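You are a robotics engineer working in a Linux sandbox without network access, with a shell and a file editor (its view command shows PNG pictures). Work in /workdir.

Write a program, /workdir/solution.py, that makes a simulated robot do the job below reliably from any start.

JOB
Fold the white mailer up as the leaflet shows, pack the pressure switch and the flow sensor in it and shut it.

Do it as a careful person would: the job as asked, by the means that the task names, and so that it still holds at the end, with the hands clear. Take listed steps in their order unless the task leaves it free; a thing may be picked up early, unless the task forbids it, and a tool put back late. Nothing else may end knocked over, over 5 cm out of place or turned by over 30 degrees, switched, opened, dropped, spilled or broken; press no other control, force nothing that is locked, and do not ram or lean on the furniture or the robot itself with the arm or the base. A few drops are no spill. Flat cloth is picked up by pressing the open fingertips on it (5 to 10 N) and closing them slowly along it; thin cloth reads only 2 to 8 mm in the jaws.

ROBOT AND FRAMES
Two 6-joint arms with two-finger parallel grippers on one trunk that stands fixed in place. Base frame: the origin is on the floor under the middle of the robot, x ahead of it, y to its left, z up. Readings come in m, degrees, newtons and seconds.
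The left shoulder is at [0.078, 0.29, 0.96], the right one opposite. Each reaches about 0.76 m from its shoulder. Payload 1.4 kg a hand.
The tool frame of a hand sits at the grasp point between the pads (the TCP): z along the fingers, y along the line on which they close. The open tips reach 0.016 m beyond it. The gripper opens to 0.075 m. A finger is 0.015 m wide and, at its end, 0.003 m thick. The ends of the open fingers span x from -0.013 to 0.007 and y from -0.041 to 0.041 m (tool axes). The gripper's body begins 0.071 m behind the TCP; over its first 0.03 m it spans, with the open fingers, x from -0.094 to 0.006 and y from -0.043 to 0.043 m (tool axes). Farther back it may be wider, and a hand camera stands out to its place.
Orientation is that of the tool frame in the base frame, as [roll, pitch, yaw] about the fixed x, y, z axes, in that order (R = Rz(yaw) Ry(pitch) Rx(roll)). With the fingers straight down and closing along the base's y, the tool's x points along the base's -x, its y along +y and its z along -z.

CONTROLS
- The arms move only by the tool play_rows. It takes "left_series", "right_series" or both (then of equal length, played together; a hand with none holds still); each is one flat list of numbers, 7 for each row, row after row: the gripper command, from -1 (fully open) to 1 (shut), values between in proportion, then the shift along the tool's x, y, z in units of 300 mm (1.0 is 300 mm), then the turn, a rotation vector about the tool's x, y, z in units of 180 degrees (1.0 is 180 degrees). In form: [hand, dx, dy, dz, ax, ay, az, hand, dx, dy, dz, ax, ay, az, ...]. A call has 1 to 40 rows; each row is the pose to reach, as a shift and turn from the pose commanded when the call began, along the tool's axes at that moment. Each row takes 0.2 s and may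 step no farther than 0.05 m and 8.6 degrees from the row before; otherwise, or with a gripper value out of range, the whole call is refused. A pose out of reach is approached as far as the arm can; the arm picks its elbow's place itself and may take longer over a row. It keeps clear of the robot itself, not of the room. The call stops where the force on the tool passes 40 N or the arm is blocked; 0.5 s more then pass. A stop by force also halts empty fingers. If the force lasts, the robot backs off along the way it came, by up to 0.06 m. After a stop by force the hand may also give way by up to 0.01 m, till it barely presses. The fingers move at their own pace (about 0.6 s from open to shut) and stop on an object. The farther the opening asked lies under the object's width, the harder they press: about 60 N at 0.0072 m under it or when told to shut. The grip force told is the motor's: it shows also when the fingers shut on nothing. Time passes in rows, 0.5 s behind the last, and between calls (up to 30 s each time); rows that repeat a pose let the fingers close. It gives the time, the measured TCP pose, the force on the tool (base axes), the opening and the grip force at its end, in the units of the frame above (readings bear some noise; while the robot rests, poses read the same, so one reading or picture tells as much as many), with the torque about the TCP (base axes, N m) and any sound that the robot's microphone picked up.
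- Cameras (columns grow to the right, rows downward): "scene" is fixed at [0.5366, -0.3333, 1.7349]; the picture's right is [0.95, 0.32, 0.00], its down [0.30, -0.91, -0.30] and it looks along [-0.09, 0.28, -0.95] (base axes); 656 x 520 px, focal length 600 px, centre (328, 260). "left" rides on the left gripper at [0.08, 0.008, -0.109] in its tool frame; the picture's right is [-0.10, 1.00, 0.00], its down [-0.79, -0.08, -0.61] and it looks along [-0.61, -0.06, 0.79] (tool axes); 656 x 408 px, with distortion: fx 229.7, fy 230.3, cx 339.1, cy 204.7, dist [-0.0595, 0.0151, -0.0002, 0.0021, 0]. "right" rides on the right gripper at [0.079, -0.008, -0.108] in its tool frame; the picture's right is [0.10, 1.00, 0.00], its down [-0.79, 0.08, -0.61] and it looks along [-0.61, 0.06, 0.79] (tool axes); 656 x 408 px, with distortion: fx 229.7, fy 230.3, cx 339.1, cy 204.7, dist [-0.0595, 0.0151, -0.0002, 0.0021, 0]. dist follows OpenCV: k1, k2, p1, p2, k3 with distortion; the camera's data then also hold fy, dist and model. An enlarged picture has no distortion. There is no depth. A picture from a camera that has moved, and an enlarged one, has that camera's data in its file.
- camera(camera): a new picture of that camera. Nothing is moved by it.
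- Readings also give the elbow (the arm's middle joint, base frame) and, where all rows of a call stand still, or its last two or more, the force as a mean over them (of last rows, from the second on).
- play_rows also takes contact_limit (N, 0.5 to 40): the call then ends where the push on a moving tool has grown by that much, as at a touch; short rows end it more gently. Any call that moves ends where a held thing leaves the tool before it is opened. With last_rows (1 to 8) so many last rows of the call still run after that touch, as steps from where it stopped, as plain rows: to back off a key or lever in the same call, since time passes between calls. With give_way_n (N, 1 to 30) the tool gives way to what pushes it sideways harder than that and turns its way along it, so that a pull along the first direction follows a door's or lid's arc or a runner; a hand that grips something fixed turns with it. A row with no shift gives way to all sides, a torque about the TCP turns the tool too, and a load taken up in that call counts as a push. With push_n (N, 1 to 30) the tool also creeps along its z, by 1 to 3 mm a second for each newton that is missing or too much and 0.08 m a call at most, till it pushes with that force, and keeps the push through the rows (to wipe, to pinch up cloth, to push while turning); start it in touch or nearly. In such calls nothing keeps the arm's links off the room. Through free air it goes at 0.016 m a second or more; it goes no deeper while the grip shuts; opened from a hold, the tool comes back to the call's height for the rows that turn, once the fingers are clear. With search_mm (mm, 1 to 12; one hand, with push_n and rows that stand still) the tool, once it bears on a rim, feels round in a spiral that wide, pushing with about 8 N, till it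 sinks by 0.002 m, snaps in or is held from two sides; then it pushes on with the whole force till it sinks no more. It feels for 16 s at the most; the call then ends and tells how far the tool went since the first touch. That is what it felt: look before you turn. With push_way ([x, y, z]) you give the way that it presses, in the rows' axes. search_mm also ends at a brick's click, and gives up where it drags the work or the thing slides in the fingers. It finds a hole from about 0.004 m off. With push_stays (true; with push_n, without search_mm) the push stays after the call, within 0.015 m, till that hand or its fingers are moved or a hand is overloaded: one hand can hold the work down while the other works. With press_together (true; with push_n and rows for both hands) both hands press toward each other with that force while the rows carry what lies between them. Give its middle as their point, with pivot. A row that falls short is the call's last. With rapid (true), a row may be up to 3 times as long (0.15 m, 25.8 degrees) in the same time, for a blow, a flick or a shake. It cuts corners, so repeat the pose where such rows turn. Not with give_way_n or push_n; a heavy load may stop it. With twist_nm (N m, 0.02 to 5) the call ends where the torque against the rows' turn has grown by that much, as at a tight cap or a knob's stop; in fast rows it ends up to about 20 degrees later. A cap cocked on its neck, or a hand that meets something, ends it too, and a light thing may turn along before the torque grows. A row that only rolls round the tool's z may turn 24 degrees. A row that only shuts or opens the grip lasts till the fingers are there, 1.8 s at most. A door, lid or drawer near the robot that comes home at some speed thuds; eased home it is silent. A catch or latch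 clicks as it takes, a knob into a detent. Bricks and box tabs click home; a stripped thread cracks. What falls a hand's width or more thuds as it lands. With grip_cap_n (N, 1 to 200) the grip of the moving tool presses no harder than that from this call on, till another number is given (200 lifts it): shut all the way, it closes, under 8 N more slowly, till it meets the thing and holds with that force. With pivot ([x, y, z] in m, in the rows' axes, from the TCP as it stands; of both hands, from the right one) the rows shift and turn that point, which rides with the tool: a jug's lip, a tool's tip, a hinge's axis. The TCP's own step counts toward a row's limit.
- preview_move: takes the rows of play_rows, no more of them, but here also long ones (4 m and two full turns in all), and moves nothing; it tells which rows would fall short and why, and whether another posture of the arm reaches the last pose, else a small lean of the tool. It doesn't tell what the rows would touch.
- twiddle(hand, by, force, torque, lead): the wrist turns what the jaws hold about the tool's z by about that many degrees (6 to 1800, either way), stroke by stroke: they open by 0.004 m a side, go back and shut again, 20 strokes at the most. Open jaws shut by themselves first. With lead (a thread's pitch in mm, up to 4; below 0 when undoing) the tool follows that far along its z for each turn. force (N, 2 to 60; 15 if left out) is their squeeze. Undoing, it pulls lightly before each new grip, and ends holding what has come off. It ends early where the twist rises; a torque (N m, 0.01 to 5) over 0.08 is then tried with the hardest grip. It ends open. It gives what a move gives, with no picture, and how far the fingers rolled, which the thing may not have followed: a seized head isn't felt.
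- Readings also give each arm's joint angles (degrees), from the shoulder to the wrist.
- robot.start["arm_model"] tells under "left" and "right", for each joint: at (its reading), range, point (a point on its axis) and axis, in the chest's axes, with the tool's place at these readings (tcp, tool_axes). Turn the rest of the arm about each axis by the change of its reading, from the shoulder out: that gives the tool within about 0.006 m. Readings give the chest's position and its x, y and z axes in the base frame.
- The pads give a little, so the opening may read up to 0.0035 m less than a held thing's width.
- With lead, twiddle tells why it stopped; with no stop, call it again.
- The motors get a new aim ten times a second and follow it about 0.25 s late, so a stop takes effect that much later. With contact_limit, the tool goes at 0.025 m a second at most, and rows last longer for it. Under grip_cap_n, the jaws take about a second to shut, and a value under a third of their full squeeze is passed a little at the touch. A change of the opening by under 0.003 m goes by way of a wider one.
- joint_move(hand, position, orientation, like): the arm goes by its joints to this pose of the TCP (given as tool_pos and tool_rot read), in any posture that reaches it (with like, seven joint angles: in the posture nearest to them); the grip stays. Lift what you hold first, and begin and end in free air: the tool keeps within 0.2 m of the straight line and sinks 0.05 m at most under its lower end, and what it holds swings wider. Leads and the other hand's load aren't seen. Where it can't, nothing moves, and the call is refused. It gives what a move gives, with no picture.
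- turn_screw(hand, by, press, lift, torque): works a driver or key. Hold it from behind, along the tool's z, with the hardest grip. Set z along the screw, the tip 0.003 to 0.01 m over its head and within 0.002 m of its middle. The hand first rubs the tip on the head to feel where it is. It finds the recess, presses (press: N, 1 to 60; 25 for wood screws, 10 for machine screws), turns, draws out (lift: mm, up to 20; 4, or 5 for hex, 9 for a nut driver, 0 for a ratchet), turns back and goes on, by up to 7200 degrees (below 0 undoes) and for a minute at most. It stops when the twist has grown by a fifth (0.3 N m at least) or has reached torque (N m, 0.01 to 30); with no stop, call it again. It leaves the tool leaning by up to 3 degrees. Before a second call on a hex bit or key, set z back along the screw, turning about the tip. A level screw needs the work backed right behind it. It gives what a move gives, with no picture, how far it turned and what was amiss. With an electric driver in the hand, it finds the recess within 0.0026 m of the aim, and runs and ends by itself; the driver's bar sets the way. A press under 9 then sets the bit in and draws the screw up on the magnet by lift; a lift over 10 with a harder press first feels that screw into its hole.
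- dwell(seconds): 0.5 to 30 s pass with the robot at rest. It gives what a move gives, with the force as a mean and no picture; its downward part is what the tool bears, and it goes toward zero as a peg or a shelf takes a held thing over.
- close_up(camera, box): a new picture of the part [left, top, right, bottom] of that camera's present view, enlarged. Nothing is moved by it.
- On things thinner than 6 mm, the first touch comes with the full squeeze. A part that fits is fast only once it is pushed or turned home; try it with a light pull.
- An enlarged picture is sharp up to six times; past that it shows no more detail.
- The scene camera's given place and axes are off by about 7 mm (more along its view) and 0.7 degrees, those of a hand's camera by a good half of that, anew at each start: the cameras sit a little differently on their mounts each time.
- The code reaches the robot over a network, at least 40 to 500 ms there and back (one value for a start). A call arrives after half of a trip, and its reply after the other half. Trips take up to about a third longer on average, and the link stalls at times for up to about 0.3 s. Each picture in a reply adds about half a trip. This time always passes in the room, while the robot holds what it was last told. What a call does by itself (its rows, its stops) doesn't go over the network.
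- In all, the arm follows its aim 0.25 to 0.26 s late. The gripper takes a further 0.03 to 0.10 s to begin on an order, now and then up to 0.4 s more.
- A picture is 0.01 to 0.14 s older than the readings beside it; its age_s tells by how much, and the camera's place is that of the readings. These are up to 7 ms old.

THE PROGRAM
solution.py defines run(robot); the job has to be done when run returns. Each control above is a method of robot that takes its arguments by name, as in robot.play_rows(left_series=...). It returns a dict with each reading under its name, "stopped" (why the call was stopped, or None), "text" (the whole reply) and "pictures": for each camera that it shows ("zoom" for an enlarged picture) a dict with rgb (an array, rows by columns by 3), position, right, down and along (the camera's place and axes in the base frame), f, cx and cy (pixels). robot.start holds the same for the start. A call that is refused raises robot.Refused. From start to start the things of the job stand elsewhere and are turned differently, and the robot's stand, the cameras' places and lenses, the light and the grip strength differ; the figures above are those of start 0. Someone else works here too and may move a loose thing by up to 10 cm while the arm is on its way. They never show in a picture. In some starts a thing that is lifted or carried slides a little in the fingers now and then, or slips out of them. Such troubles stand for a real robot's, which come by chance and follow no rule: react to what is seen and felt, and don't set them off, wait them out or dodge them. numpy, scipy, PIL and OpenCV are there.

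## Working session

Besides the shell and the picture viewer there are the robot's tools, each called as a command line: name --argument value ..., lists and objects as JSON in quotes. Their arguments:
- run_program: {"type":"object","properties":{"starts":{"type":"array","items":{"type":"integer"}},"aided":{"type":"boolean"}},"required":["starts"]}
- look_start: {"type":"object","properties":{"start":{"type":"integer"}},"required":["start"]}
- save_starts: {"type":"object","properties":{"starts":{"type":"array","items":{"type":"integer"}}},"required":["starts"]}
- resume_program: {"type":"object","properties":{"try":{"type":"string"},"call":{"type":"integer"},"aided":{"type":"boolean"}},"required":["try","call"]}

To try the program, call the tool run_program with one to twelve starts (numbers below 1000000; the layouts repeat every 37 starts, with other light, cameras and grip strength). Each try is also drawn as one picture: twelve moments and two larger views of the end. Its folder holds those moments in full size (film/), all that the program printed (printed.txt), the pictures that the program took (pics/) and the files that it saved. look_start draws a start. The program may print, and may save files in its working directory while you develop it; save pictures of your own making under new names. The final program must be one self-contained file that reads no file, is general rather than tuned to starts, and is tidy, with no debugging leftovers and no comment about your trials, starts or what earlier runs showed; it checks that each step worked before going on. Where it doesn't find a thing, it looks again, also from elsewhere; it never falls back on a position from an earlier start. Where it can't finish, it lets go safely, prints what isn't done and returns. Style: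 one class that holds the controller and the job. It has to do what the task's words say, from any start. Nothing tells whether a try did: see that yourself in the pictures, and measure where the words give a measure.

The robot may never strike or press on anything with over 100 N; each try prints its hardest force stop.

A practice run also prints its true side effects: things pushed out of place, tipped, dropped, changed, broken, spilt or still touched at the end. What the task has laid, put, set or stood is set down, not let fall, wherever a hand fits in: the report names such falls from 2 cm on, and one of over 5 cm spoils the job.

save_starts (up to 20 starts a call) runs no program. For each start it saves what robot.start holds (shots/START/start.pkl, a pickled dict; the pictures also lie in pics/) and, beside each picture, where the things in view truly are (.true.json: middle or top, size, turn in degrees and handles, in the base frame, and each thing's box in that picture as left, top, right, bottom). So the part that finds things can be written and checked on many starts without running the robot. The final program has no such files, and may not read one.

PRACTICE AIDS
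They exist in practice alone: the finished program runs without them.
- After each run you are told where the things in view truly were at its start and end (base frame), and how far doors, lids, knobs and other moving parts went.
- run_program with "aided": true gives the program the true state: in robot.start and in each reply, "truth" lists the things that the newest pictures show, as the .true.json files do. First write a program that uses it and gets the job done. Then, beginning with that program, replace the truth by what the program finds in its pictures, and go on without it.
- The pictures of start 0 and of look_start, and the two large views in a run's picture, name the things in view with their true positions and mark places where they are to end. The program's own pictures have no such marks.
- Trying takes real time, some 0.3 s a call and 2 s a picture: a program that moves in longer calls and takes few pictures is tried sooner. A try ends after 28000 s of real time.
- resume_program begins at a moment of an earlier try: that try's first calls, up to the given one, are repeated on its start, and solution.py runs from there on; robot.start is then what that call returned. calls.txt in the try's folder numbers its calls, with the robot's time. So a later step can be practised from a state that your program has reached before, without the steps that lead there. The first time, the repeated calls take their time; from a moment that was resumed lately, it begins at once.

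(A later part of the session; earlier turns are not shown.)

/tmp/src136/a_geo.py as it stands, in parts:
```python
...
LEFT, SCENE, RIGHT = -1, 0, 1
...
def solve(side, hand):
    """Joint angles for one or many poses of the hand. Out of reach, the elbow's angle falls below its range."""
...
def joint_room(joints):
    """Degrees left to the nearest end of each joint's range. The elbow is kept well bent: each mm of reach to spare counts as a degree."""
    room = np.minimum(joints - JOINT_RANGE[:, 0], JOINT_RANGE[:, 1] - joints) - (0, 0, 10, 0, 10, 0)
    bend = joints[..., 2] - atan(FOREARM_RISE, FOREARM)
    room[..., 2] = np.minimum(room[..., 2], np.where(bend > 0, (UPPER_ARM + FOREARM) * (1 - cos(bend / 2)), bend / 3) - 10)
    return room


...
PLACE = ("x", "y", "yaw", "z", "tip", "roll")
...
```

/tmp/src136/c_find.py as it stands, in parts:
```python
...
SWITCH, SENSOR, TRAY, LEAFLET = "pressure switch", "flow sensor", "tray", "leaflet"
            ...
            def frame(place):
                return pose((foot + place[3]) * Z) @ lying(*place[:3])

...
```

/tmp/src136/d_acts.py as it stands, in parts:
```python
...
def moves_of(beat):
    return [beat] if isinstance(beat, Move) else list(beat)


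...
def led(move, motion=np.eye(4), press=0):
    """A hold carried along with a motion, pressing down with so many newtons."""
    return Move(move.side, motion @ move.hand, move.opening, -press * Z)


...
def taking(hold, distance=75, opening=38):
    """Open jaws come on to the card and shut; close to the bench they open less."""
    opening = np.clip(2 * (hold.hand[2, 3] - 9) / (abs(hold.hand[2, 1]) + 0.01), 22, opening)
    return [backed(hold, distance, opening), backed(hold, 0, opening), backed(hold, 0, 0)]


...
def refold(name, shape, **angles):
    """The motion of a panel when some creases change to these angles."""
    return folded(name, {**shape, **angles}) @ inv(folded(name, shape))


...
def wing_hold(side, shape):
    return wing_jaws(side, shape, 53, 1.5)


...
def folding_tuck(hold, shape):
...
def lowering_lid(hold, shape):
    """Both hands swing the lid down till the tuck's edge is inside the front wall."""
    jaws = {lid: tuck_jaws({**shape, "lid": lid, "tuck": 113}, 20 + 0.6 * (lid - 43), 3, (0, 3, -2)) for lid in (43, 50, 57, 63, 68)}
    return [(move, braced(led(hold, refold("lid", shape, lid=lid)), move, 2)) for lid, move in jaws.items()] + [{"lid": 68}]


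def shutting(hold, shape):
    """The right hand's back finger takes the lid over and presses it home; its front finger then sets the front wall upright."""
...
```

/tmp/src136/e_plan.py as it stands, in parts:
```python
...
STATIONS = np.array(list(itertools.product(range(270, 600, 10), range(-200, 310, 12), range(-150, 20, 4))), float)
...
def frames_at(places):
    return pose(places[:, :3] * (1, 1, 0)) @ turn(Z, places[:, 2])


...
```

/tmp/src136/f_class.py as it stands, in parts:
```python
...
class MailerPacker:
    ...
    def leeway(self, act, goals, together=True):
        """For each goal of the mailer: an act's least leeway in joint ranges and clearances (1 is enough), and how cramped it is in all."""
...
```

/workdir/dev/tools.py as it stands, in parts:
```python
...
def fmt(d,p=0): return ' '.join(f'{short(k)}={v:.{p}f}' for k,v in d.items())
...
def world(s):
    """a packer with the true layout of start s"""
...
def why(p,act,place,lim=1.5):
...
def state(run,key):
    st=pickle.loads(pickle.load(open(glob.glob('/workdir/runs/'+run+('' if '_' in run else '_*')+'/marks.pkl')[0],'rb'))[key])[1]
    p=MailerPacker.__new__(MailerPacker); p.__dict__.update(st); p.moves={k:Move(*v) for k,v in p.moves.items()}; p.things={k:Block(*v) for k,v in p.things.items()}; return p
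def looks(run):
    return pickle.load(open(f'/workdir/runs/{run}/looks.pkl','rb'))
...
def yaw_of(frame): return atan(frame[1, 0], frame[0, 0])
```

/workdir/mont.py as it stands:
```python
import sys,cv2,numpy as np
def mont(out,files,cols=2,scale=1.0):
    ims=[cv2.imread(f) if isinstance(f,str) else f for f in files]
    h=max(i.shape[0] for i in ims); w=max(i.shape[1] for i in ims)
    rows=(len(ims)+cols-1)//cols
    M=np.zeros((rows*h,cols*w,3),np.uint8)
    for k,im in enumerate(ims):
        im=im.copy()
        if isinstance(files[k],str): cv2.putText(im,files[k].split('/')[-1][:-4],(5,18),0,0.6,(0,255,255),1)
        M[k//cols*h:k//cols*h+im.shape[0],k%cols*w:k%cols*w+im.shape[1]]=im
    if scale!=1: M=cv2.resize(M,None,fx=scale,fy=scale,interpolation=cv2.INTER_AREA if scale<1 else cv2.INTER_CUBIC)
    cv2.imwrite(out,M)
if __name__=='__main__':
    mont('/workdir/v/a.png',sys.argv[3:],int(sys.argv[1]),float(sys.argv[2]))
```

```bash
cd /workdir; tail -58 runs/136_start138/calls.txt | head -22; ls runs/136_start138/pics | grep png | tail -36 | tr '\n' ' '; echo; cat dev/dry2.py; cat build.py; nproc; grep -n "PARKED\|JOINT_RANGE =" src/*.py | head -5; ls runs/136_start131/pics | grep png | tail -75 | tr '\n' ' '; awk '$1>=395' runs/136_start131/calls.txt | awk '{printf "%s:%s:%s ", $1,$2,substr($4,1,2)}'
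```

```text
362 1009.9 s play_rows
363 1012.4 s play_rows
364 1016.9 s play_rows
365 1021.8 s play_rows
366 1024.1 s play_rows
367 1024.5 s camera
368 1027.0 s play_rows
369 1030.7 s play_rows
370 1031.0 s camera
371 1034.9 s play_rows
372 1035.2 s close_up
373 1042.9 s play_rows
374 1046.9 s play_rows
375 1049.2 s play_rows
376 1049.6 s camera
377 1052.1 s play_rows
378 1056.3 s play_rows
379 1056.6 s camera
380 1060.9 s play_rows
381 1061.3 s close_up
382 1069.6 s play_rows
383 1073.6 s play_rows
361_left.png 362_zoom.png 367_right.png 368_zoom.png 370_right.png 371_zoom.png 373_right.png 374_zoom.png 382_left.png 383_zoom.png 388_left.png 389_zoom.png 398_right.png 399_zoom.png 403_right.png 404_zoom.png 409_right.png 410_zoom.png 417_left.png 420_right.png 422_zoom.png 426_left.png 430_right.png 432_zoom.png 436_left.png 439_right.png 441_zoom.png 445_left.png 449_right.png 451_zoom.png 455_left.png 458_right.png 460_zoom.png 464_left.png 467_right.png 469_zoom.png 

import traceback
def thick():
    f=[f.name for f in traceback.extract_stack()]
    if 'pick' in f or 'stow' in f: return 28
    return 5 if 'fold_wing' in f else 2
p.thick=thick
p.spot=lambda item,*a: item in p.things
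p.make_out=lambda *a:0
p.shot=lambda *a:Shot(0,0,0,0,0,0)
_th=p.thick
p.thick=lambda:60 if any(f.name=='get_under_front' for f in traceback.extract_stack()) and 'grip=14' in ''.join(f.line for f in traceback.extract_stack()) and 'PRY_UP' in ''.join(f.line for f in traceback.extract_stack()) else _th()
"""build.py final | build.py LAST SNAGS [STEP run...] | build.py snippet.py run:call..."""
import sys,glob,pickle,base64,zlib
src=''.join(open(f).read() for f in sorted(glob.glob('/workdir/src/*.py'))); a=sys.argv[1:]; S=[]; snip=''
def marks(r): return [(d.split('/')[-1],pickle.load(open(d+'/marks.pkl','rb'))) for d in sorted(glob.glob(f'/workdir/runs/{r}' if '_' in r else f'/workdir/runs/{r}_*'))]
if a[0].endswith('.py'):
    snip=open(a[0]).read(); compile(snip,'snip','exec')
    for r,c in (x.split(':') for x in a[1:]): S.append(pickle.loads(marks(r)[0][1]['c'+c]))
    a=[0,0]
if a[0]!='final':
    for r in a[3:]:
        for d,M in marks(r):
            if int(a[2]) in M: S.append(pickle.loads(M[int(a[2])])); print(d,'call',S[-1][2]['n'],end='; ')
    src+=open('/workdir/dev/wrap.py').read()+f"SNIP={snip!r}\nLAST={a[0]}\nSNAGS={a[1]}\nSTATES={base64.b64encode(zlib.compress(pickle.dumps(S)))!r}\n"
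compile(src,'solution.py','exec'); open('/workdir/solution.py','w').write(src)
2
src/a_geo.py:114:JOINT_RANGE = np.array([[-148, 173], [-88, 118], [2, 175], [-88, 88], [2, 178], [-118, 118]], float)
src/a_geo.py:117:PARKED = np.array([-25, -15, 125, 60, 90, 0], float)
src/f_class.py:232:        parked = true_hand(side, PARKED, self.faults[side])
396_zoom.png 398_scene.png 399_zoom.png 401_left.png 402_zoom.png 406_right.png 407_zoom.png 409_right.png 410_zoom.png 415_right.png 416_zoom.png 424_left.png 425_zoom.png 429_left.png 430_zoom.png 434_left.png 435_zoom.png 444_right.png 445_zoom.png 454_left.png 457_right.png 459_zoom.png 461_left.png 464_right.png 466_zoom.png 469_left.png 470_right.png 471_zoom.png 479_right.png 480_zoom.png 485_left.png 488_right.png 490_zoom.png 494_left.png 495_right.png 496_zoom.png 503_right.png 504_zoom.png 509_left.png 512_right.png 515_zoom.png 518_left.png 519_right.png 520_zoom.png 527_right.png 528_zoom.png 534_left.png 537_right.png 539_zoom.png 542_left.png 543_right.png 544_zoom.png 551_right.png 552_zoom.png 558_left.png 561_right.png 563_zoom.png 566_left.png 567_right.png 568_zoom.png 575_right.png 576_zoom.png 581_left.png 585_right.png 587_zoom.png 590_left.png 591_right.png 592_zoom.png 599_right.png 600_zoom.png 604_right.png 605_zoom.png 614_left.png 617_right.png 619_zoom.png 395:986.8:pl 396:986.9:ca 397:987.1:cl 398:990.8:pl 399:993.5:pl 400:1002.2:pl 401:1003.4:pl 402:1007.5:pl 403:1012.8:pl 404:1015.6:pl 405:1015.7:ca 406:1018.6:pl 407:1021.7:pl 408:1021.8:ca 409:1024.9:pl 410:1025.0:cl 411:1030.0:pl 412:1030.1:ca 413:1033.0:pl 414:1036.4:pl 415:1036.5:ca 416:1039.8:pl 417:1040.0:cl 418:1048.3:pl 419:1053.8:pl 420:1053.9:ca 421:1054.1:ca 422:1054.2:cl 423:1058.9:pl 424:1060.1:pl 425:1062.6:pl 426:1077.3:pl 427:1080.3:pl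 428:1084.4:pl 429:1084.5:ca 430:1084.6:cl 431:1088.4:pl 432:1092.5:pl 433:1097.3:pl 434:1100.4:pl 435:1100.5:ca 436:1103.6:pl 437:1106.6:pl 438:1106.8:ca 439:1109.8:pl 440:1109.9:cl 441:1118.1:pl 442:1123.0:pl 443:1123.1:ca 444:1123.2:ca 445:1123.4:cl 446:1128.5:pl 447:1129.7:pl 448:1132.1:pl 449:1146.3:pl 450:1149.5:pl 451:1153.5:pl 452:1153.6:ca 453:1153.8:cl 454:1157.7:pl 455:1161.8:pl 456:1166.6:pl 457:1169.7:pl 458:1169.8:ca 459:1172.9:pl 460:1176.2:pl 461:1176.3:ca 462:1179.6:pl 463:1179.7:cl 464:1188.7:pl 465:1193.6:pl 466:1193.7:ca 467:1193.8:ca 468:1194.0:cl 469:1198.6:pl 470:1199.8:pl 471:1202.2:pl 472:1219.7:pl 473:1222.9:pl 474:1226.9:pl 475:1227.0:ca 476:1227.2:cl 477:1231.0:pl 478:1235.1:pl 479:1240.0:pl 480:1242.6:pl 481:1242.7:ca 482:1245.4:pl 483:1248.4:pl 484:1248.5:ca 485:1251.7:pl 486:1251.8:cl 487:1260.6:pl 488:1265.5:pl 489:1265.6:ca 490:1265.8:ca 491:1265.9:cl 492:1270.8:pl 493:1272.0:pl 494:1274.5:pl 495:1289.0:pl 496:1292.0:pl 497:1296.1:pl 498:1296.2:ca 499:1296.3:cl 500:1300.0:pl 501:1304.0:pl 502:1308.9:pl 503:1311.9:pl 504:1312.0:ca 505:1315.1:pl 506:1318.3:pl 507:1318.4:ca 508:1321.5:pl 509:1321.6:cl 510:1329.3:pl 511:1334.2:pl 512:1334.3:ca 513:1334.4:ca 514:1334.6:cl 515:1339.0:pl 516:1340.2:pl 517:1342.6:pl 518:1355.3:pl 519:1358.4:pl 520:1362.4:pl 521:1362.5:ca 522:1362.7:cl 523:1366.1:pl 524:1370.2:pl 525:1375.0:pl 526:1377.6:pl 527:1377.7:ca 528:1380.4:pl 529:1383.6:pl 530:1383.7:ca 531:1387.0:pl 532:1387.1:cl 533:1394.2:pl 534:1399.1:pl 535:1399.2:ca 536:1399.3:ca 537:1399.5:cl 538:1403.9:pl 539:1405.1:pl 540:1407.5:pl 541:1419.2:pl 542:1422.3:pl 543:1426.3:pl 544:1426.4:ca 545:1426.6:cl 546:1438.8:pl 547:1441.8:pl 548:1446.0:pl 549:1446.1:ca 550:1446.3:cl 551:1449.7:pl 552:1452.6:pl 553:1461.3:pl 554:1462.5:pl 555:1466.7:pl 556:1471.7:pl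 557:1474.6:pl 558:1474.7:ca 559:1477.6:pl 560:1480.7:pl 561:1480.7:ca 562:1483.8:pl 563:1483.9:cl 
```

```bash
cd /workdir; P=runs/136_start131/pics; python3 mont.py 4 0.5 $P/435_zoom.png $P/444_right.png $P/445_zoom.png $P/459_zoom.png $P/454_left.png $P/471_zoom.png $P/479_right.png $P/480_zoom.png $P/490_zoom.png $P/504_zoom.png $P/605_zoom.png $P/619_zoom.png; cp v/a.png v/b.png
```

```text
(no output)
```

View /workdir/v/b.png

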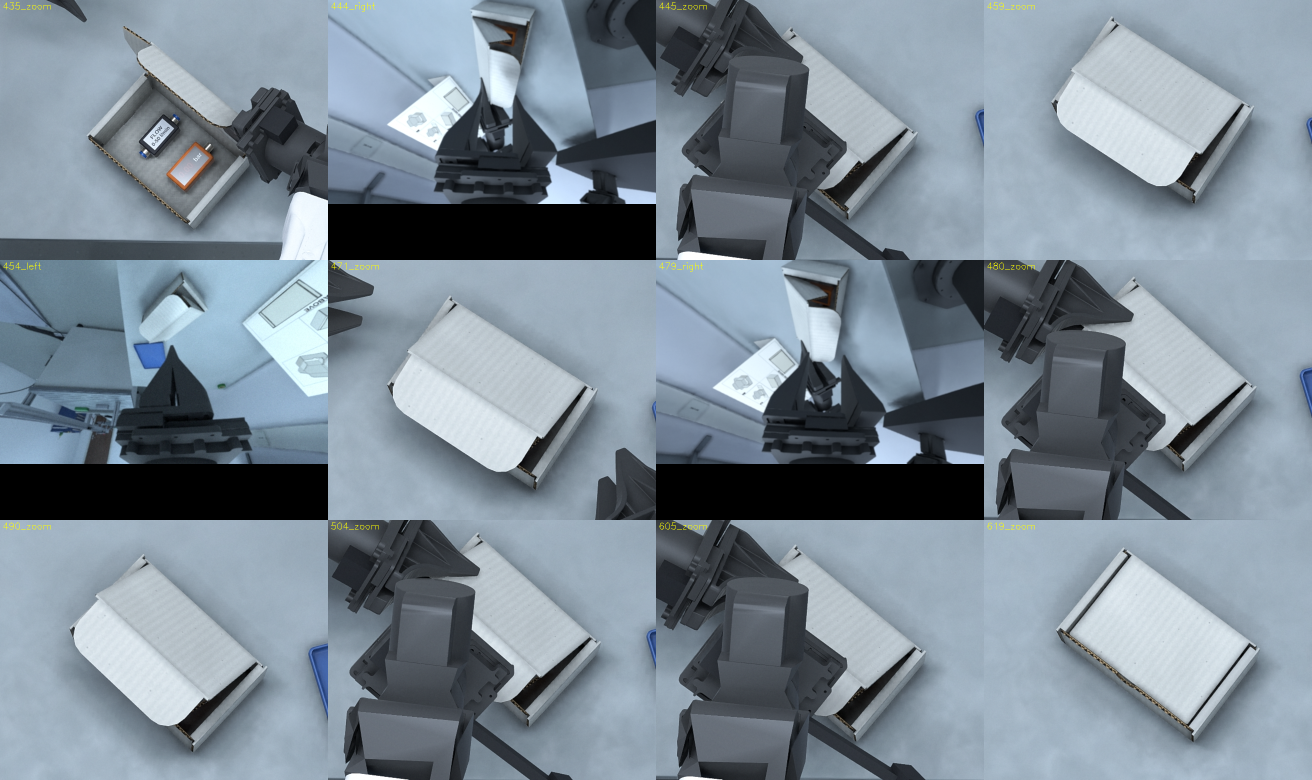

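View /workdir/runs/136_start131/film.png

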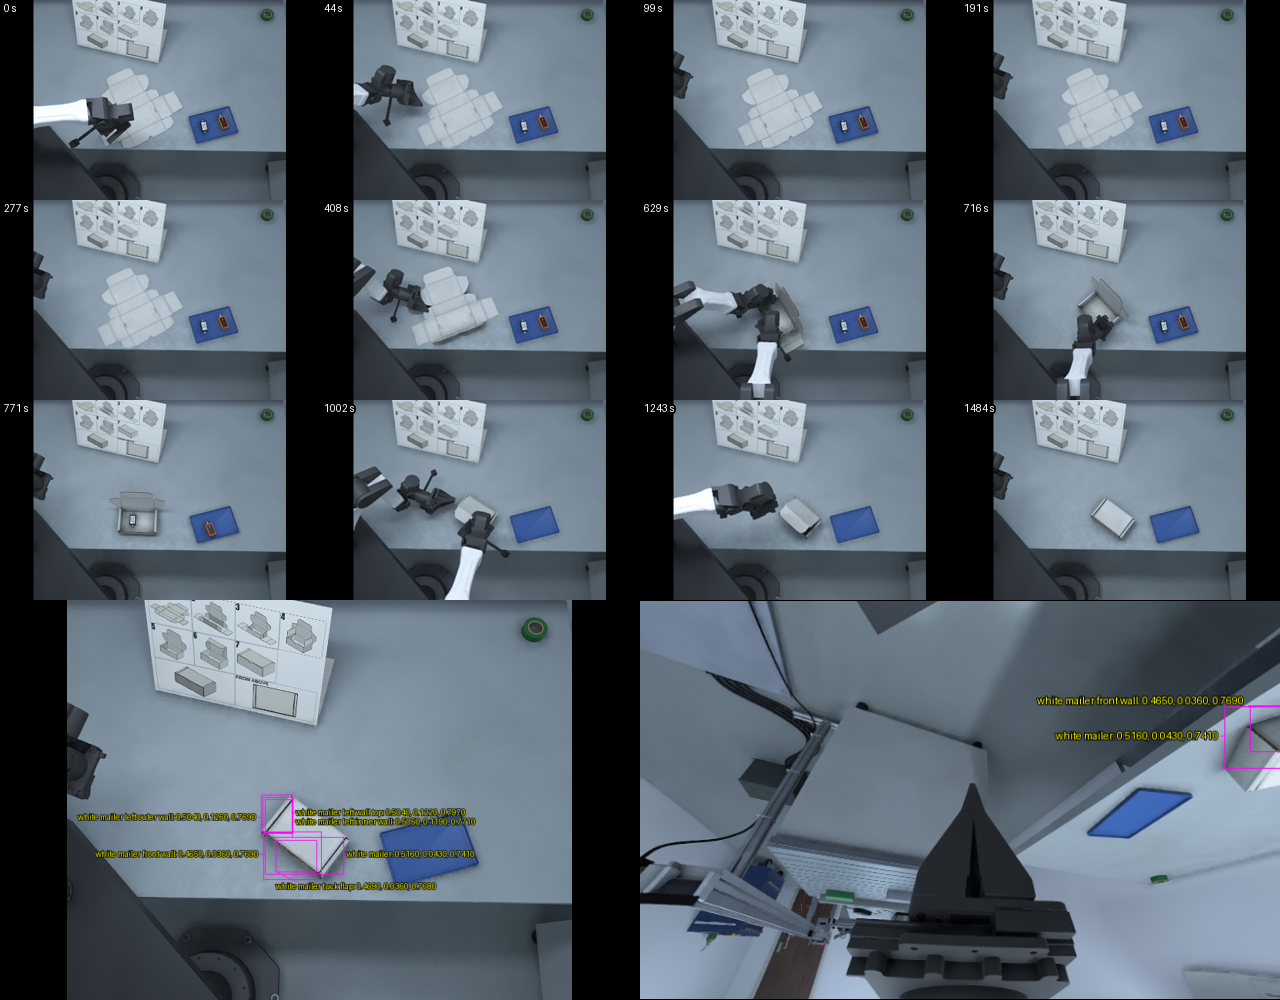

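```bash
cd /workdir; cat > /tmp/t1.py <<'E'
exec(open('/workdir/dev/tools.py').read())
p=state('132_start101',13)
print(fmt(p.shape)); print(p.things[TRAY].frame[:3,3], yaw_of(p.things[TRAY].frame))
sh={**p.shape,'back':91,'lid':41,'tuck':53,('wing',-1):172,('wing',1):95}
hold=wing_hold(LEFT,sh)
act=folding_tuck(hold,sh)+lowering_lid(hold,sh)+shutting(led(hold,refold('lid',sh,lid=68)),{**sh,'lid':68})
print(len(folding_tuck(hold,sh)),len(lowering_lid(hold,sh)))
full=[{k:v for k,v in sh.items() if k not in PLACE}]+taking(hold)+act
for s in (27,4,17,20):
    w=world(s); w.things.pop(SWITCH,0); w.things.pop(SENSOR,0); w.shape={**sh}
    G,m,c=w.leeway(full,STATIONS); print(s,'best',m.max().round(2),(m>0).sum(),(m>.5).sum(), 'tray',w.things[TRAY].frame[:2,3],round(yaw_of(w.things[TRAY].frame)))
    why(w,full,G[c.argmin()],1.2); why(w,full,G[m.argmax()],1.2)
w=world(27); w.shape=dict(sh); why(w,full,np.array([436,184,-54.]),1.2)
# joint-only room
F=frames_at(STATIONS); L=np.full(len(F),9.)
for b in act:
    if not isinstance(b,dict):
        for m in moves_of(b): L=np.minimum(L,joint_room(solve(m.side,F@m.hand)).min(1)/6)
L=L.reshape(33,43,-1); ya=np.arange(-150,20,4)
print('     '+' '.join(f'{y:8d}' for y in range(-200,310,36)))
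for i,x in list(enumerate(range(270,600,10)))[::3]:
    print(x,' '.join(f'{L[i,j].max():4.1f}@{ya[L[i,j].argmax()]:<3d}' if L[i,j].max()>-1 else '        ' for j in range(0,43,3)))
o=[]
for s in range(37):
    w=world(s); w.things.pop(SWITCH,0); w.things.pop(SENSOR,0); w.shape={**sh}
    G,m,c=w.leeway(full,STATIONS[L.ravel()>-1]); o.append(f'{s}:{m[c.argmin()]:.1f}@'+','.join(f'{v:.0f}' for v in G[c.argmin()]))
print(*o)
E
time python3 /tmp/t1.py
```

```text
x=342 y=195 yaw=-77 z=0 back=84 tip=0 front=89 lid=-2 beR=83 feR=87 outR=89 topR=78 inR=96 beL=79 feL=88 outL=90 topL=78 inL=100 tuck=47
[539.9 -48.4   0. ] 129.16033244594354
9 6
27 best 0.38 2 0 tray [540.3 -54.3] 129
[460. 136. -82.] {'card': (0.6, 0), 'Lj5-': (0.4, 25), 'Lj6-': (0.7, 1), 'Lj4-': (-0.1, 17)}
[470. 136. -82.] {'card': (0.4, 0), 'Lj5-': (0.5, 25), 'Lj6-': (1.0, 1), 'Lj4-': (0.3, 19), 'Rj3-': (0.5, 21)}
4 best 0.39 14 0 tray [532.6 -57.5] 54
[460. 136. -82.] {'Lj5-': (0.4, 25), 'Lj6-': (0.7, 1), 'Lj4-': (-0.1, 17)}
[460. 112. -86.] {'card': (0.4, 39), 'Lj5-': (0.4, 25), 'Lj6-': (0.7, 1), 'Lj4-': (0.5, 19)}
17 best 0.55 15 1 tray [472. -98.] 46
[490. 100. -82.] {'Lj4-': (0.2, 19)}
[470. 112. -86.] {'Lj5-': (0.5, 25), 'Lj6-': (0.9, 1), 'Lj4-': (0.8, 17)}
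20 best 2.42 157 104 tray [ 697.1 -164. ] -30
[540.  16. -86.] {}
[540.   4. -90.] {}
[436. 184. -54.] {'Lj3+': (-1.9, 25), 'Lj4-': (-10.2, 25), 'Ltrunk': (-3.4, 17), 'Rj3-': (-3.7, 21)}
         -200     -164     -128      -92      -56      -20       16       52       88      124      160      196      232      268      304
270  0.8@-134  1.1@-126  0.8@-126  0.4@-122 -0.1@-46 -0.4@-42 -0.5@-30 -0.5@-30 -0.5@-22 -0.2@-18 -0.4@-14 -0.6@-10                           
300  1.0@-130  1.2@-126  1.2@-122  0.5@-118  0.1@-118 -0.2@-38 -0.6@-34 -0.6@-30 -0.6@-22 -0.9@-18                                             
330  1.3@-126  1.6@-122  1.6@-118  0.7@-118  0.5@-114 -0.2@-110 -0.9@-34                                                                        
360  1.6@-122  2.1@-118  2.1@-114  1.2@-114  0.9@-110  0.0@-110 -0.9@-102                                                                        
390  2.1@-118  2.6@-114  2.3@-110  1.7@-110  1.0@-106  0.6@-106  0.3@-102 -0.1@-98                                                               
420  2.7@-114  3.1@-110  2.5@-106  2.2@-106  1.4@-106  1.2@-102  0.6@-98 -0.0@-98 -0.4@-90 -0.6@-86                                             
450  3.5@-110  3.7@-106  2.9@-106  2.5@-102  2.0@-102  1.5@-98  0.9@-98  0.7@-94  0.4@-90  0.1@-86 -0.6@-82                                    
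480  4.2@-102  3.8@-102  3.5@-102  2.7@-102  2.6@-98  1.8@-98  1.7@-94  1.2@-90  0.7@-86  0.4@-82                                             
510  4.7@-102  4.0@-98  3.7@-98  3.4@-98  2.8@-94  2.6@-94  2.1@-90  1.5@-90  1.2@-86                                                      
540  5.3@-98  4.6@-98  4.0@-94  3.8@-94  3.3@-94  3.0@-90  2.4@-90  1.0@-90                                                               
570  4.7@-94  5.2@-94  4.6@-94  4.0@-90  3.9@-90  2.6@-90  0.3@-98                                                                        
0:2.0@490,-20,-94 1:1.5@430,-32,-102 2:1.7@480,-8,-94 3:2.7@460,-104,-102 4:0.0@460,136,-82 5:2.7@520,-44,-94 6:1.9@440,-68,-102 7:2.5@480,-80,-98 8:2.0@490,-8,-94 9:0.6@480,112,-86 10:2.4@530,4,-90 11:1.2@420,-20,-102 12:2.3@540,16,-86 13:2.3@540,28,-86 14:3.0@510,-104,-98 15:2.9@520,-56,-94 16:1.3@470,4,-94 17:0.5@490,112,-82 18:1.9@440,-68,-102 19:1.5@430,-56,-102 20:2.3@540,16,-86 21:1.2@460,28,-94 22:2.3@540,28,-86 23:1.3@500,76,-86 24:3.0@530,-200,-98 25:0.5@380,-32,-106 26:3.0@540,-92,-94 27:0.0@460,136,-82 28:1.3@400,-56,-106 29:2.9@540,-80,-90 30:1.1@490,88,-86 31:2.8@560,-20,-90 32:0.8@430,4,-98 33:1.3@470,4,-94 34:1.7@500,28,-90 35:1.6@510,76,-86 36:2.2@520,16,-90
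real	1m4.641s
user	0m37.169s
sys	0m20.376s
```

```bash
cd /workdir; P=runs/136_start138/pics; python3 mont.py 4 0.5 $P/389_zoom.png $P/399_zoom.png $P/404_zoom.png $P/410_zoom.png $P/422_zoom.png $P/398_right.png $P/403_right.png $P/409_right.png; cp v/a.png v/b.png
```

```text
(no output)
```

View /workdir/v/b.png

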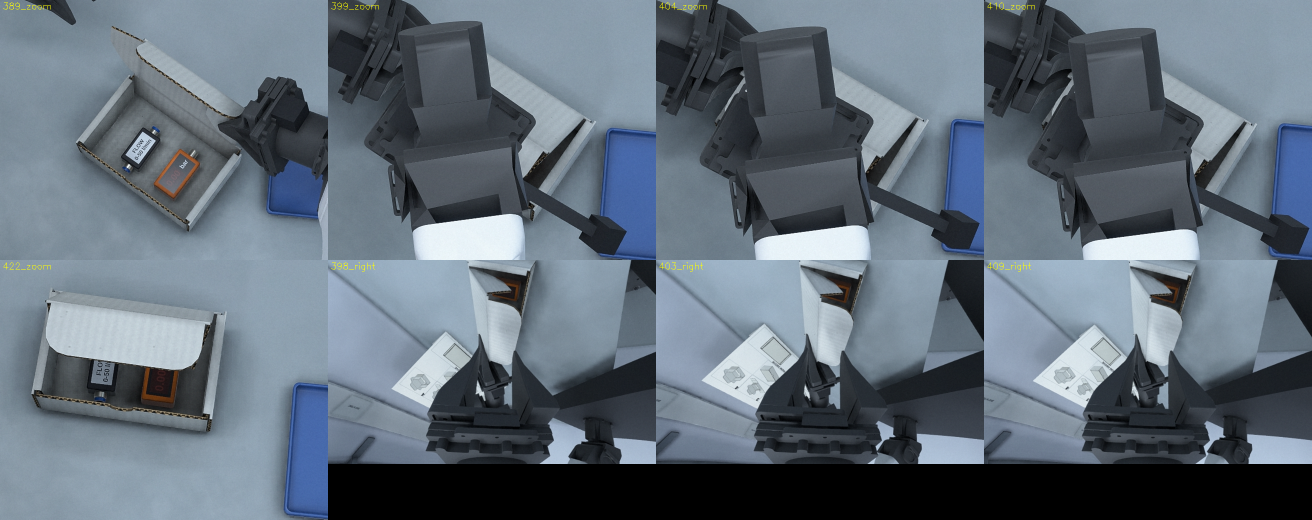

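```bash
cd /workdir; cat dev/sub.py; grep -n -A7 "^def aim\|^def leaning\|^def led\|^def braced\|^def backed\|^def refold" src/*.py | cut -d- -f3- | cut -c1-170; tail -14 runs/135_start1[0-2]*/printed.txt | cut -c1-200 | head -64
```

```text
def sub(f,a,b):
    f=f if '/' in f else __import__('glob').glob(f'/workdir/src/{f}_*.py')[0]
    s=open(f).read(); assert s.count(a)==1,(f,a,s.count(a)); open(f,'w').write(s.replace(a,b))
def redef(f,name,text):
    """replace a def (function or method) by new text"""
    import re
    f=__import__('glob').glob(f'/workdir/src/{f}_*.py')[0]; s=open(f).read()
    m=re.search(r'^( *)def '+name+r'\(.*\n(?:\n*\1 .*\n)*',s,re.M); assert m,name
    open(f,'w').write(s[:m.start()]+text.lstrip('\n')+(s[m.end():] if text else s[m.end():].lstrip('\n')))
src/a_geo.py:82:def aim(tip, along, camera_side):
    """The hand's pose with its fingertips at a point, its fingers along a direction and its camera to one side."""
    z = unit(along)
    x = unit(camera_side - z * (z @ camera_side))
    return pose(tip, np.column_stack([x, np.cross(z, x), z]))


src/a_geo.py:89:def leaning(heading, lean):
    """The direction that leans from straight down toward a heading."""
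    return np.array([cos(heading) * sin(lean), sin(heading) * sin(lean), -cos(lean)])


def apart(a, b):
    """Distance and angle between poses."""
    trace = (a[..., :3, :3] * b[..., :3, :3]).sum((-1, -2))

src/d_acts.py:22:def led(move, motion=np.eye(4), press=0):
    """A hold carried along with a motion, pressing down with so many newtons."""
    return Move(move.side, motion @ move.hand, move.opening, -press * Z)


src/d_acts.py:27:def backed(move, distance, opening):
    return Move(move.side, move.hand @ pose(-distance * Z), opening)


src/d_acts.py:31:def braced(hold, pusher, press):
    """A hold that sets itself against most of the other hand's level push."""
    force = -0.7 * pusher.force * (1, 1, 0)
    return hold._replace(force=force - press * Z, moment=np.cross((pusher.hand - hold.hand)[:3, 3], force))


def taking(hold, distance=75, opening=38):
    """Open jaws come on to the card and shut; close to the bench they open less."""

src/d_acts.py:57:def refold(name, shape, **angles):
    """The motion of a panel when some creases change to these angles."""
    return folded(name, {**shape, **angles}) @ inv(folded(name, shape))


def viewpoint(side, target, heading, lean, distance, roll=0):
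    """A shut hand whose camera looks at a point, past the fingers."""
    ray = leaning(heading, lean)tail: option used in invalid context -- 1
```

```bash
cd /workdir; for d in runs/135_*; do echo $d; tail -n 7 $d/printed.txt | cut -c1-190; done | head -70
```

```text
runs/135_start111
The mailer is folded, packed and shut.
runs/135_start112
The mailer is folded, packed and shut.
runs/135_start113
Trying to fold the front wall up: the finger slipped off the front wall's edge.
The mailer is folded, packed and shut.
runs/135_start114
The mailer is folded, packed and shut.
runs/135_start115
Trying to fold the front wall up: the finger slipped off the front wall's edge.
Trying to roll and lock the right wall: the back wall does not stay upright.
The mailer is folded, packed and shut.
runs/135_start123
The mailer is folded, packed and shut.
runs/135_start125
The mailer is folded, packed and shut.
runs/135_start128
The mailer is folded, packed and shut.
runs/135_start129
The mailer is folded, packed and shut.
runs/135_start133
The mailer is folded, packed and shut.
runs/135_start139
Trying to roll and lock the right wall: the front wall does not stay upright.
The mailer is folded, packed and shut.
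runs/135_start143
Trying to fold the tuck over: the tuck did not fold over.
The mailer is folded, packed and shut.
```

```bash
cd /workdir; cat dev/wrap.py | head -70; cat > /tmp/t2.py <<'E'
exec(open('/workdir/dev/tools.py').read())
L=looks('135_start111'); print(L[-1].keys())
E
python3 /tmp/t2.py
```

```text
# ---- development wrapper
import pickle,base64,zlib,sys,time,traceback
def yaw_of(frame): return atan(frame[1, 0], frame[0, 0])
def run(robot):
    out=open('out.txt','w'); say=lambda *a:print(*a,file=out,flush=True)
    TRUE={'front':'front wall','back':'back wall','lid':'lid','tuck':'tuck flap'}
    for s,n in HANDS.items(): TRUE.update({('front ear',s):n+' front ear',('back ear',s):n+' back ear',('outer',s):n+' outer wall',('top',s):n+' wall top',('inner',s):n+' inner wall',('wing',s):n+' lid wing'})
    short=lambda k:k if isinstance(k,str) else {'front ear':'fe','back ear':'be','outer':'out','inner':'in'}.get(k[0],k[0])+'LR'[k[1]>0]
    D=dict(n=0,ang={},said={},W=None,box=None,items={}); marks={}; looks=[]; states=pickle.loads(zlib.decompress(base64.b64decode(STATES)))
    class Spy:
        Refused=robot.Refused; start=robot.start
        def __getattr__(s,name):
            def call(**k):
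                r=getattr(robot,name)(**k); r.get('time_s',0)>robot.start['time_s']+1500 and sys.exit(); D['n']+=1; th={t['name']:t for t in r.get('truth') or []}
                D['ang'].update({k:th['white mailer '+n]['now'] for k,n in TRUE.items() if 'white mailer '+n in th})
                if th: D['fresh']={k for k,n in TRUE.items() if 'white mailer '+n in th}
                if 'white mailer' in th: D['box']=th['white mailer']
                D['items'].update({k:th[k] for k in ITEMS if k in th})
                for k in ITEMS:
                    if k in th:
                        c=np.array(th[k]['centre'])*1e3; o=D.setdefault('was',{}).setdefault(k,c)
                        if norm(c-o)>5 and max(c[2],o[2])<765: say('   MOVED',D['n'],k[:4],(c-o).round())
                        if norm(c-o)>5: D['was'][k]=c
                for k in r:
                    if ('reach' in k and 'every' not in k) or 'heard' in k or (k=='stopped' and r[k]): say('   !',D['n'],k[:12],str(r[k])[:60])
                return r
            return call
    p=MailerPacker(Spy()); first=0
    if states:
        key=lambda r:np.r_[r['left_tool_pos'],r['right_tool_pos'],r['time_s']/100]
        first,st,D,scene=min(states,key=lambda s:norm(key(s[1]['reading'])-key(robot.start))); st.pop('reading')
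        p.__dict__.update(st); p.moves={k:Move(*v) for k,v in p.moves.items()}; p.things={k:Block(*v) for k,v in p.things.items()}; p.last_pick=p.last_pick and [Move(*m) for m in p.last_pick]
        Spy.start={'pictures':{'scene':dict(scene,rgb=np.zeros((520,656,3),'u1'))}}
    def truebox():
        m=D['box']
        if m is None: return None
        B=lying(m['centre'][0]*1e3,m['centre'][1]*1e3,m['yaw'])
        if D['W'] is None: D['W']=p.frame@inv(B)
        return D['W']@B
    def status(sides=()):
        t=''; B=truebox(); f=sys._getframe(2)
        while f.f_code.co_name in('perform','begin','look','travel','park','<listcomp>','w'): f=f.f_back
        for s in sides:
            e=carry(inv(p.frame),p.hand(s)[:3,3]); c=carry(inv(p.frame),p.moves[s].hand[:3,3]); t+=' %s(%.0f %.0f %.0f)%+.0f%+.0f%+.0f o%.1f F%.0f'%('LR'[s>0],*c,*(e-c),p.opening(s),norm(p.reading[HANDS[s]+'_ft_force']))+(' ^%.1f'%p.lift[s])*bool(p.lift[s])
        if B is not None:
            E=inv(p.frame)@B; k=(round(E[0,3]),round(E[1,3]),round(yaw_of(E)),round(D['box']['tilt']))
            if k!=D.get('k'): t+=' box%s'%(k,)
            D['k']=k
        for k,v in D['ang'].items():
            if abs(v-D['said'].get(k,0))>=2: t+=f' {short(k)}={v:.0f}'; D['said'][k]=v
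        t+=''.join(f' {k}?' for k in ('front','back') if k not in D.get('fresh',[k]))
        return f"{D['n']} {f.f_code.co_name}:"+t
    def spy(name,after):
        real=getattr(p,name)
        def w(*a,**k):
            r=real(*a,**k); after(r,*a,**k); mark(None); return r
        setattr(p,name,w)
    spy('perform',lambda r,act,*a,**k:say(status(sorted({m.side for b in act if not isinstance(b,(dict,float)) for m in moves_of(b)}))))
    spy('station',lambda r,*a,**k:say('   station %.0f,%.0f,%.0f %.1f from %.0f,%.0f,%.0f'%(*r[0][:3],r[1],*p.place)))
    spy('calibrate',lambda r,shots:(len(shots)%8==1 or not r) and say('   cal' if r else '   REJECTED',len(shots),*[p.faults[s][[3,4,5,14]].round(1) for s in HANDS]))
    real=p.make_out; realfit=fit; last={}
    def spyfit(*a):
        last['s']=realfit(*a); last['n']=last.get('n',0)+1; return last['s']
    globals()['fit']=spyfit
    def w(views,doubt,unsure):
        L=dict(n=D['n'],views=[(cv2.imencode('.png',v.rgb)[1],)+tuple(v)[2:] for v in views],before=dict(p.shape),doubt=doubt,unsure=unsure); looks.append(L); last['n']=0
        try: return real(views,doubt,unsure)
        finally:
            B=truebox(); L['after']=dict(p.shape)
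dict_keys(['n', 'views', 'before', 'doubt', 'unsure', 'after', 'true'])
```

```bash
cd /workdir; for d in runs/135_*; do echo $d; tac $d/out.txt | sed '/fold_wings:/q' | tac | tail -n +2 | head -9 | cut -c1-170; done | head -120
```

```text
runs/135_start111
   station 494,-19,-98 1.6 from 419,20,-89
   MOVED 296 pres [ 73. -40.   2.]
   MOVED 296 flow [ 79. -41.   0.]
296 carry_for: L(-53 24 83)-1+1+2 o4.3 F4 box(-2, 3, 4, 1)
299 approach: box(1, -2, 0, 1) LOOK 0.84/521
300 shut_lid: L(-50 22 83)-1+2-1 o4.3 F4 R(17 -19 109)+3+0+1 o39.6 F6 box(-1, 1, -1, 0) tuck=104
301 shut_lid: L(-50 12 67)-2+2-1 o4.3 F5 R(17 -25 67)+1+1+0 o46.5 F5 box(-3, 0, 0, 0) lid=70 tuck=113 back?
   MOVED 302 pres [ 8.  2. -3.]
   MOVED 302 flow [ 7.  3. -1.]
runs/135_start112
   station 430,-27,-97 1.5 from 393,9,-87
   MOVED 359 pres [ 42. -39.   0.]
   MOVED 359 flow [ 35. -37.   1.]
359 carry_for: L(-53 24 83)-1-1+2 o4.8 F1 box(0, 1, 3, 1)
362 approach: box(3, 0, -1, 1) LOOK 0.83/412
363 shut_lid: L(-48 25 83)-1+0-1 o4.8 F2 R(17 -19 109)+3+0+1 o39.0 F5 box(1, 1, 0, 0) lid=42 tuck=103
   MOVED 364 pres [ 4.  4. -2.]
   MOVED 364 flow [ 6.  3. -2.]
364 shut_lid: L(-48 15 68)-1+1-0 o4.8 F5 R(17 -25 67)+1+1+1 o45.8 F5 box(-1, 3, 1, 0) lid=69 tuck=109 back?
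runs/135_start113
   station 472,12,-93 1.5 from 420,73,-87
   MOVED 396 pres [ 5.  2. -1.]
   MOVED 397 pres [ 53. -57.   0.]
   MOVED 397 flow [ 58. -55.  -2.]
397 carry_for: L(-53 24 83)-0-0-0 o5.1 F3 box(-4, 2, 4, 0) lid=40
400 approach: box(1, -2, 0, 0) LOOK 0.83/456
401 shut_lid: L(-47 24 83)-1+0-2 o5.1 F4 R(17 -20 108)+2-0+2 o39.3 F5 box(0, -1, 0, 0) tuck=105
402 shut_lid: L(-47 14 68)-1+1+0 o5.1 F7 R(17 -25 68)+1+0+1 o45.6 F5 box(-1, 0, 1, 0) lid=69 tuck=112 back?
   MOVED 403 pres [ 7.  0. -1.]
runs/135_start114
   station 430,-92,-106 2.2 from 401,26,-93
   MOVED 310 pres [  29. -119.    1.]
   MOVED 310 flow [  40. -117.   -1.]
310 carry_for: L(-53 24 83)-1+0+1 o4.8 F4 box(-2, 2, 3, 1)
313 approach: box(2, -1, 0, 1) LOOK 0.83/324
314 shut_lid: L(-49 24 83)-1+1-1 o4.8 F3 R(17 -20 109)+3-0+1 o39.1 F5 box(2, 1, 0, 0) lid=42 tuck=103
315 shut_lid: L(-49 14 68)-2+2+0 o4.8 F4 R(17 -25 67)+1+2+2 o46.6 F7 box(-1, 2, 1, 0) lid=69 tuck=111 back?
   MOVED 316 pres [ 8.  0. -2.]
316 shut_lid: L(-114 -3 98)-0+2+0 o17.7 F2 R(112 -28 119)-0+0+0 o57.8 F1 box(0, 6, 3, 0) wingL=103 front? back?
runs/135_start115
   station 466,150,-80 0.3 from 403,86,-82
   MOVED 371 pres [65. 69.  0.]
   MOVED 371 flow [69. 70.  1.]
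371 carry_for: L(-53 24 83)-3-1+1 o5.0 F2 box(-7, 2, 4, 1)
374 approach: box(1, 0, 1, 1) LOOK 0.80/400
375 shut_lid: L(-44 25 83)-2-0-2 o5.0 F5 R(17 -20 108)+3+3-1 o39.9 F2 box(1, 1, 0, 0) lid=42 tuck=111
376 shut_lid: L(-44 15 69)-2-0-4 o5.0 F4 R(17 -25 66)+2+3+1 o46.9 F3 box(0, 1, 1, 0) lid=69 tuck=115 back?
   MOVED 377 pres [ 5.  2. -2.]
   MOVED 377 flow [ 6.  2. -2.]
runs/135_start123
   station 529,33,-87 1.9 from 424,83,-84
   MOVED 301 pres [107. -47.   0.]
   MOVED 301 flow [111. -46.   0.]
301 carry_for: L(-53 24 83)-1+0+0 o5.2 F4 box(-7, 4, 3, 1)
304 approach: box(2, -1, 0, 1) LOOK 0.85/498
305 shut_lid: L(-43 22 83)-1-0-2 o5.2 F3 R(17 -20 108)+4+1+1 o39.6 F6 box(1, 0, 0, 0) lid=42 tuck=108
306 shut_lid: L(-43 12 67)-1+1-1 o5.2 F5 R(17 -25 67)+1+2+0 o46.0 F2 box(0, 1, 1, 0) lid=69 tuck=116 back?
   MOVED 307 pres [ 8.  2. -1.]
   MOVED 307 flow [ 7.  1. -1.]
runs/135_start125
   station 500,-44,-94 2.5 from 402,29,-92
   MOVED 297 pres [ 97. -71.   0.]
   MOVED 297 flow [ 97. -71.   0.]
297 carry_for: L(-53 24 83)-0-1+0 o4.8 F5 box(-3, 1, 3, 1)
300 approach: box(-1, 0, 1, 1) LOOK 0.82/451 front~93(89)
301 shut_lid: L(-49 25 83)+0-2-1 o4.8 F2 R(17 -19 108)+2-0+1 o39.4 F6 box(-1, 0, 1, 0) lid=42 tuck=107
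302 shut_lid: L(-49 15 69)-1-0-1 o4.8 F5 R(17 -25 68)+1+1+2 o45.1 F4 box(-3, 2, 2, 0) lid=69 tuck=113 back?
304 shut_lid: L(-114 -2 99)-1+1-1 o17.8 F2 R(112 -27 120)-0+1-1 o57.6 F1 box(-3, 6, 3, 0) wingL=103 lid=94 front? back?
313 inspect: box(-3, -4, 0, 0) back=88 tuck=85 back? LOOK 0.86/884 tuck~91(85) wingL~94 wingR~98(103)
runs/135_start128
   station 462,132,-82 0.3 from 382,96,-81
   MOVED 343 pres [ 6.  3. -1.]
   MOVED 343 flow [ 3.  4. -1.]
   MOVED 344 pres [80. 38. -1.]
   MOVED 344 flow [80. 38. -2.]
344 carry_for: L(-53 24 83)-1+0-0 o4.9 F3 box(-5, 2, 4, 0) lid=40
347 approach: box(2, -2, 0, 0) LOOK 0.80/534
348 shut_lid: L(-44 24 83)-2+0-2 o4.9 F2 R(17 -19 109)+2+1+0 o39.1 F5 box(1, -2, 0, 0) tuck=108
349 shut_lid: L(-44 14 68)-2+1-1 o4.9 F4 R(17 -25 67)+1+1+2 o46.4 F4 box(0, -1, 0, 1) lid=69 tuck=114 back?
runs/135_start129
   station 425,-51,-106 1.2 from 398,4,-95
   MOVED 316 pres [ 25. -50.  -1.]
   MOVED 316 flow [ 33. -52.   0.]
316 carry_for: L(-53 24 83)-1-1-0 o5.2 F4 box(-7, 5, 3, 0)
319 approach: box(2, -1, -1, 0) LOOK 0.83/554
320 shut_lid: L(-42 22 83)-0-1-2 o5.2 F4 R(17 -19 109)+3+1+1 o39.7 F4 box(3, -1, -1, 0) lid=41 tuck=106
321 shut_lid: L(-42 12 67)+0+0-0 o5.2 F8 R(17 -25 67)+2+2+1 o45.5 F4 box(3, 1, 0, 0) lid=69 tuck=113 back?
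   MOVED 322 pres [ 8. -2. -1.]
   MOVED 322 flow [ 7. -1.  0.]
runs/135_start133
   station 501,44,-86 1.9 from 423,64,-88
   MOVED 288 pres [ 5.  2. -1.]
   MOVED 289 pres [ 77. -20.   0.]
   MOVED 289 flow [ 81. -19.   0.]
289 carry_for: L(-53 24 83)+0-1+1 o4.9 F3 box(-1, 2, 4, 0)
292 approach: box(1, -4, 0, 0) LOOK 0.78/284 front~80(88) tuck~71(42)
293 shut_lid: L(-49 21 83)+1-1-1 o4.9 F3 R(17 -21 108)+2+1+2 o39.1 F5 box(0, -2, 0, 0) lid=42 tuck=110
   MOVED 294 pres [4. 4. 0.]
   MOVED 294 flow [5. 4. 0.]
runs/135_start139
   station 401,-52,-107 0.8 from 395,4,-94
   MOVED 379 flow [5. 1. 0.]
   MOVED 380 pres [ 17. -50.   0.]
   MOVED 380 flow [  4. -51.   0.]
380 carry_for: L(-53 24 83)-1+0+0 o5.0 F5 box(-5, 3, 3, 1)
383 approach: box(2, -2, 0, 1) LOOK 0.86/455
384 shut_lid: L(-44 22 83)-0-0-1 o5.0 F3 R(17 -20 108)+3+0+1 o39.2 F5 box(2, -1, -1, 0) lid=42 tuck=107
385 shut_lid: L(-44 12 67)-1+0+0 o5.0 F6 R(17 -25 67)+1+1+1 o46.4 F7 box(1, 0, 0, 0) lid=69 tuck=113 back?
   MOVED 386 pres [18.  0. -1.]
runs/135_start143
   station 419,14,-99 1.1 from 398,38,-93
   MOVED 393 flow [ 29. -18.  -1.]
393 carry_for: L(-53 24 83)-2-0+1 o4.8 F3 box(-5, 2, 4, 1)
   MOVED 395 pres [ 19. -23.   1.]
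396 approach: box(1, -2, 1, 0) LOOK 0.84/455 outL~95(90)
397 shut_lid: L(-46 23 83)-1+0-0 o4.8 F4 R(17 -19 108)+2+1+2 o39.6 F4 box(2, 0, 1, 0) tuck=106
398 shut_lid: L(-46 13 68)-0+1+2 o4.8 F8 R(17 -25 67)+1+2+2 o46.3 F7 box(2, 0, 2, 1) lid=68 tuck=115 back?
   MOVED 399 pres [16. 12. -2.]
   MOVED 399 flow [14. -1.  0.]
```

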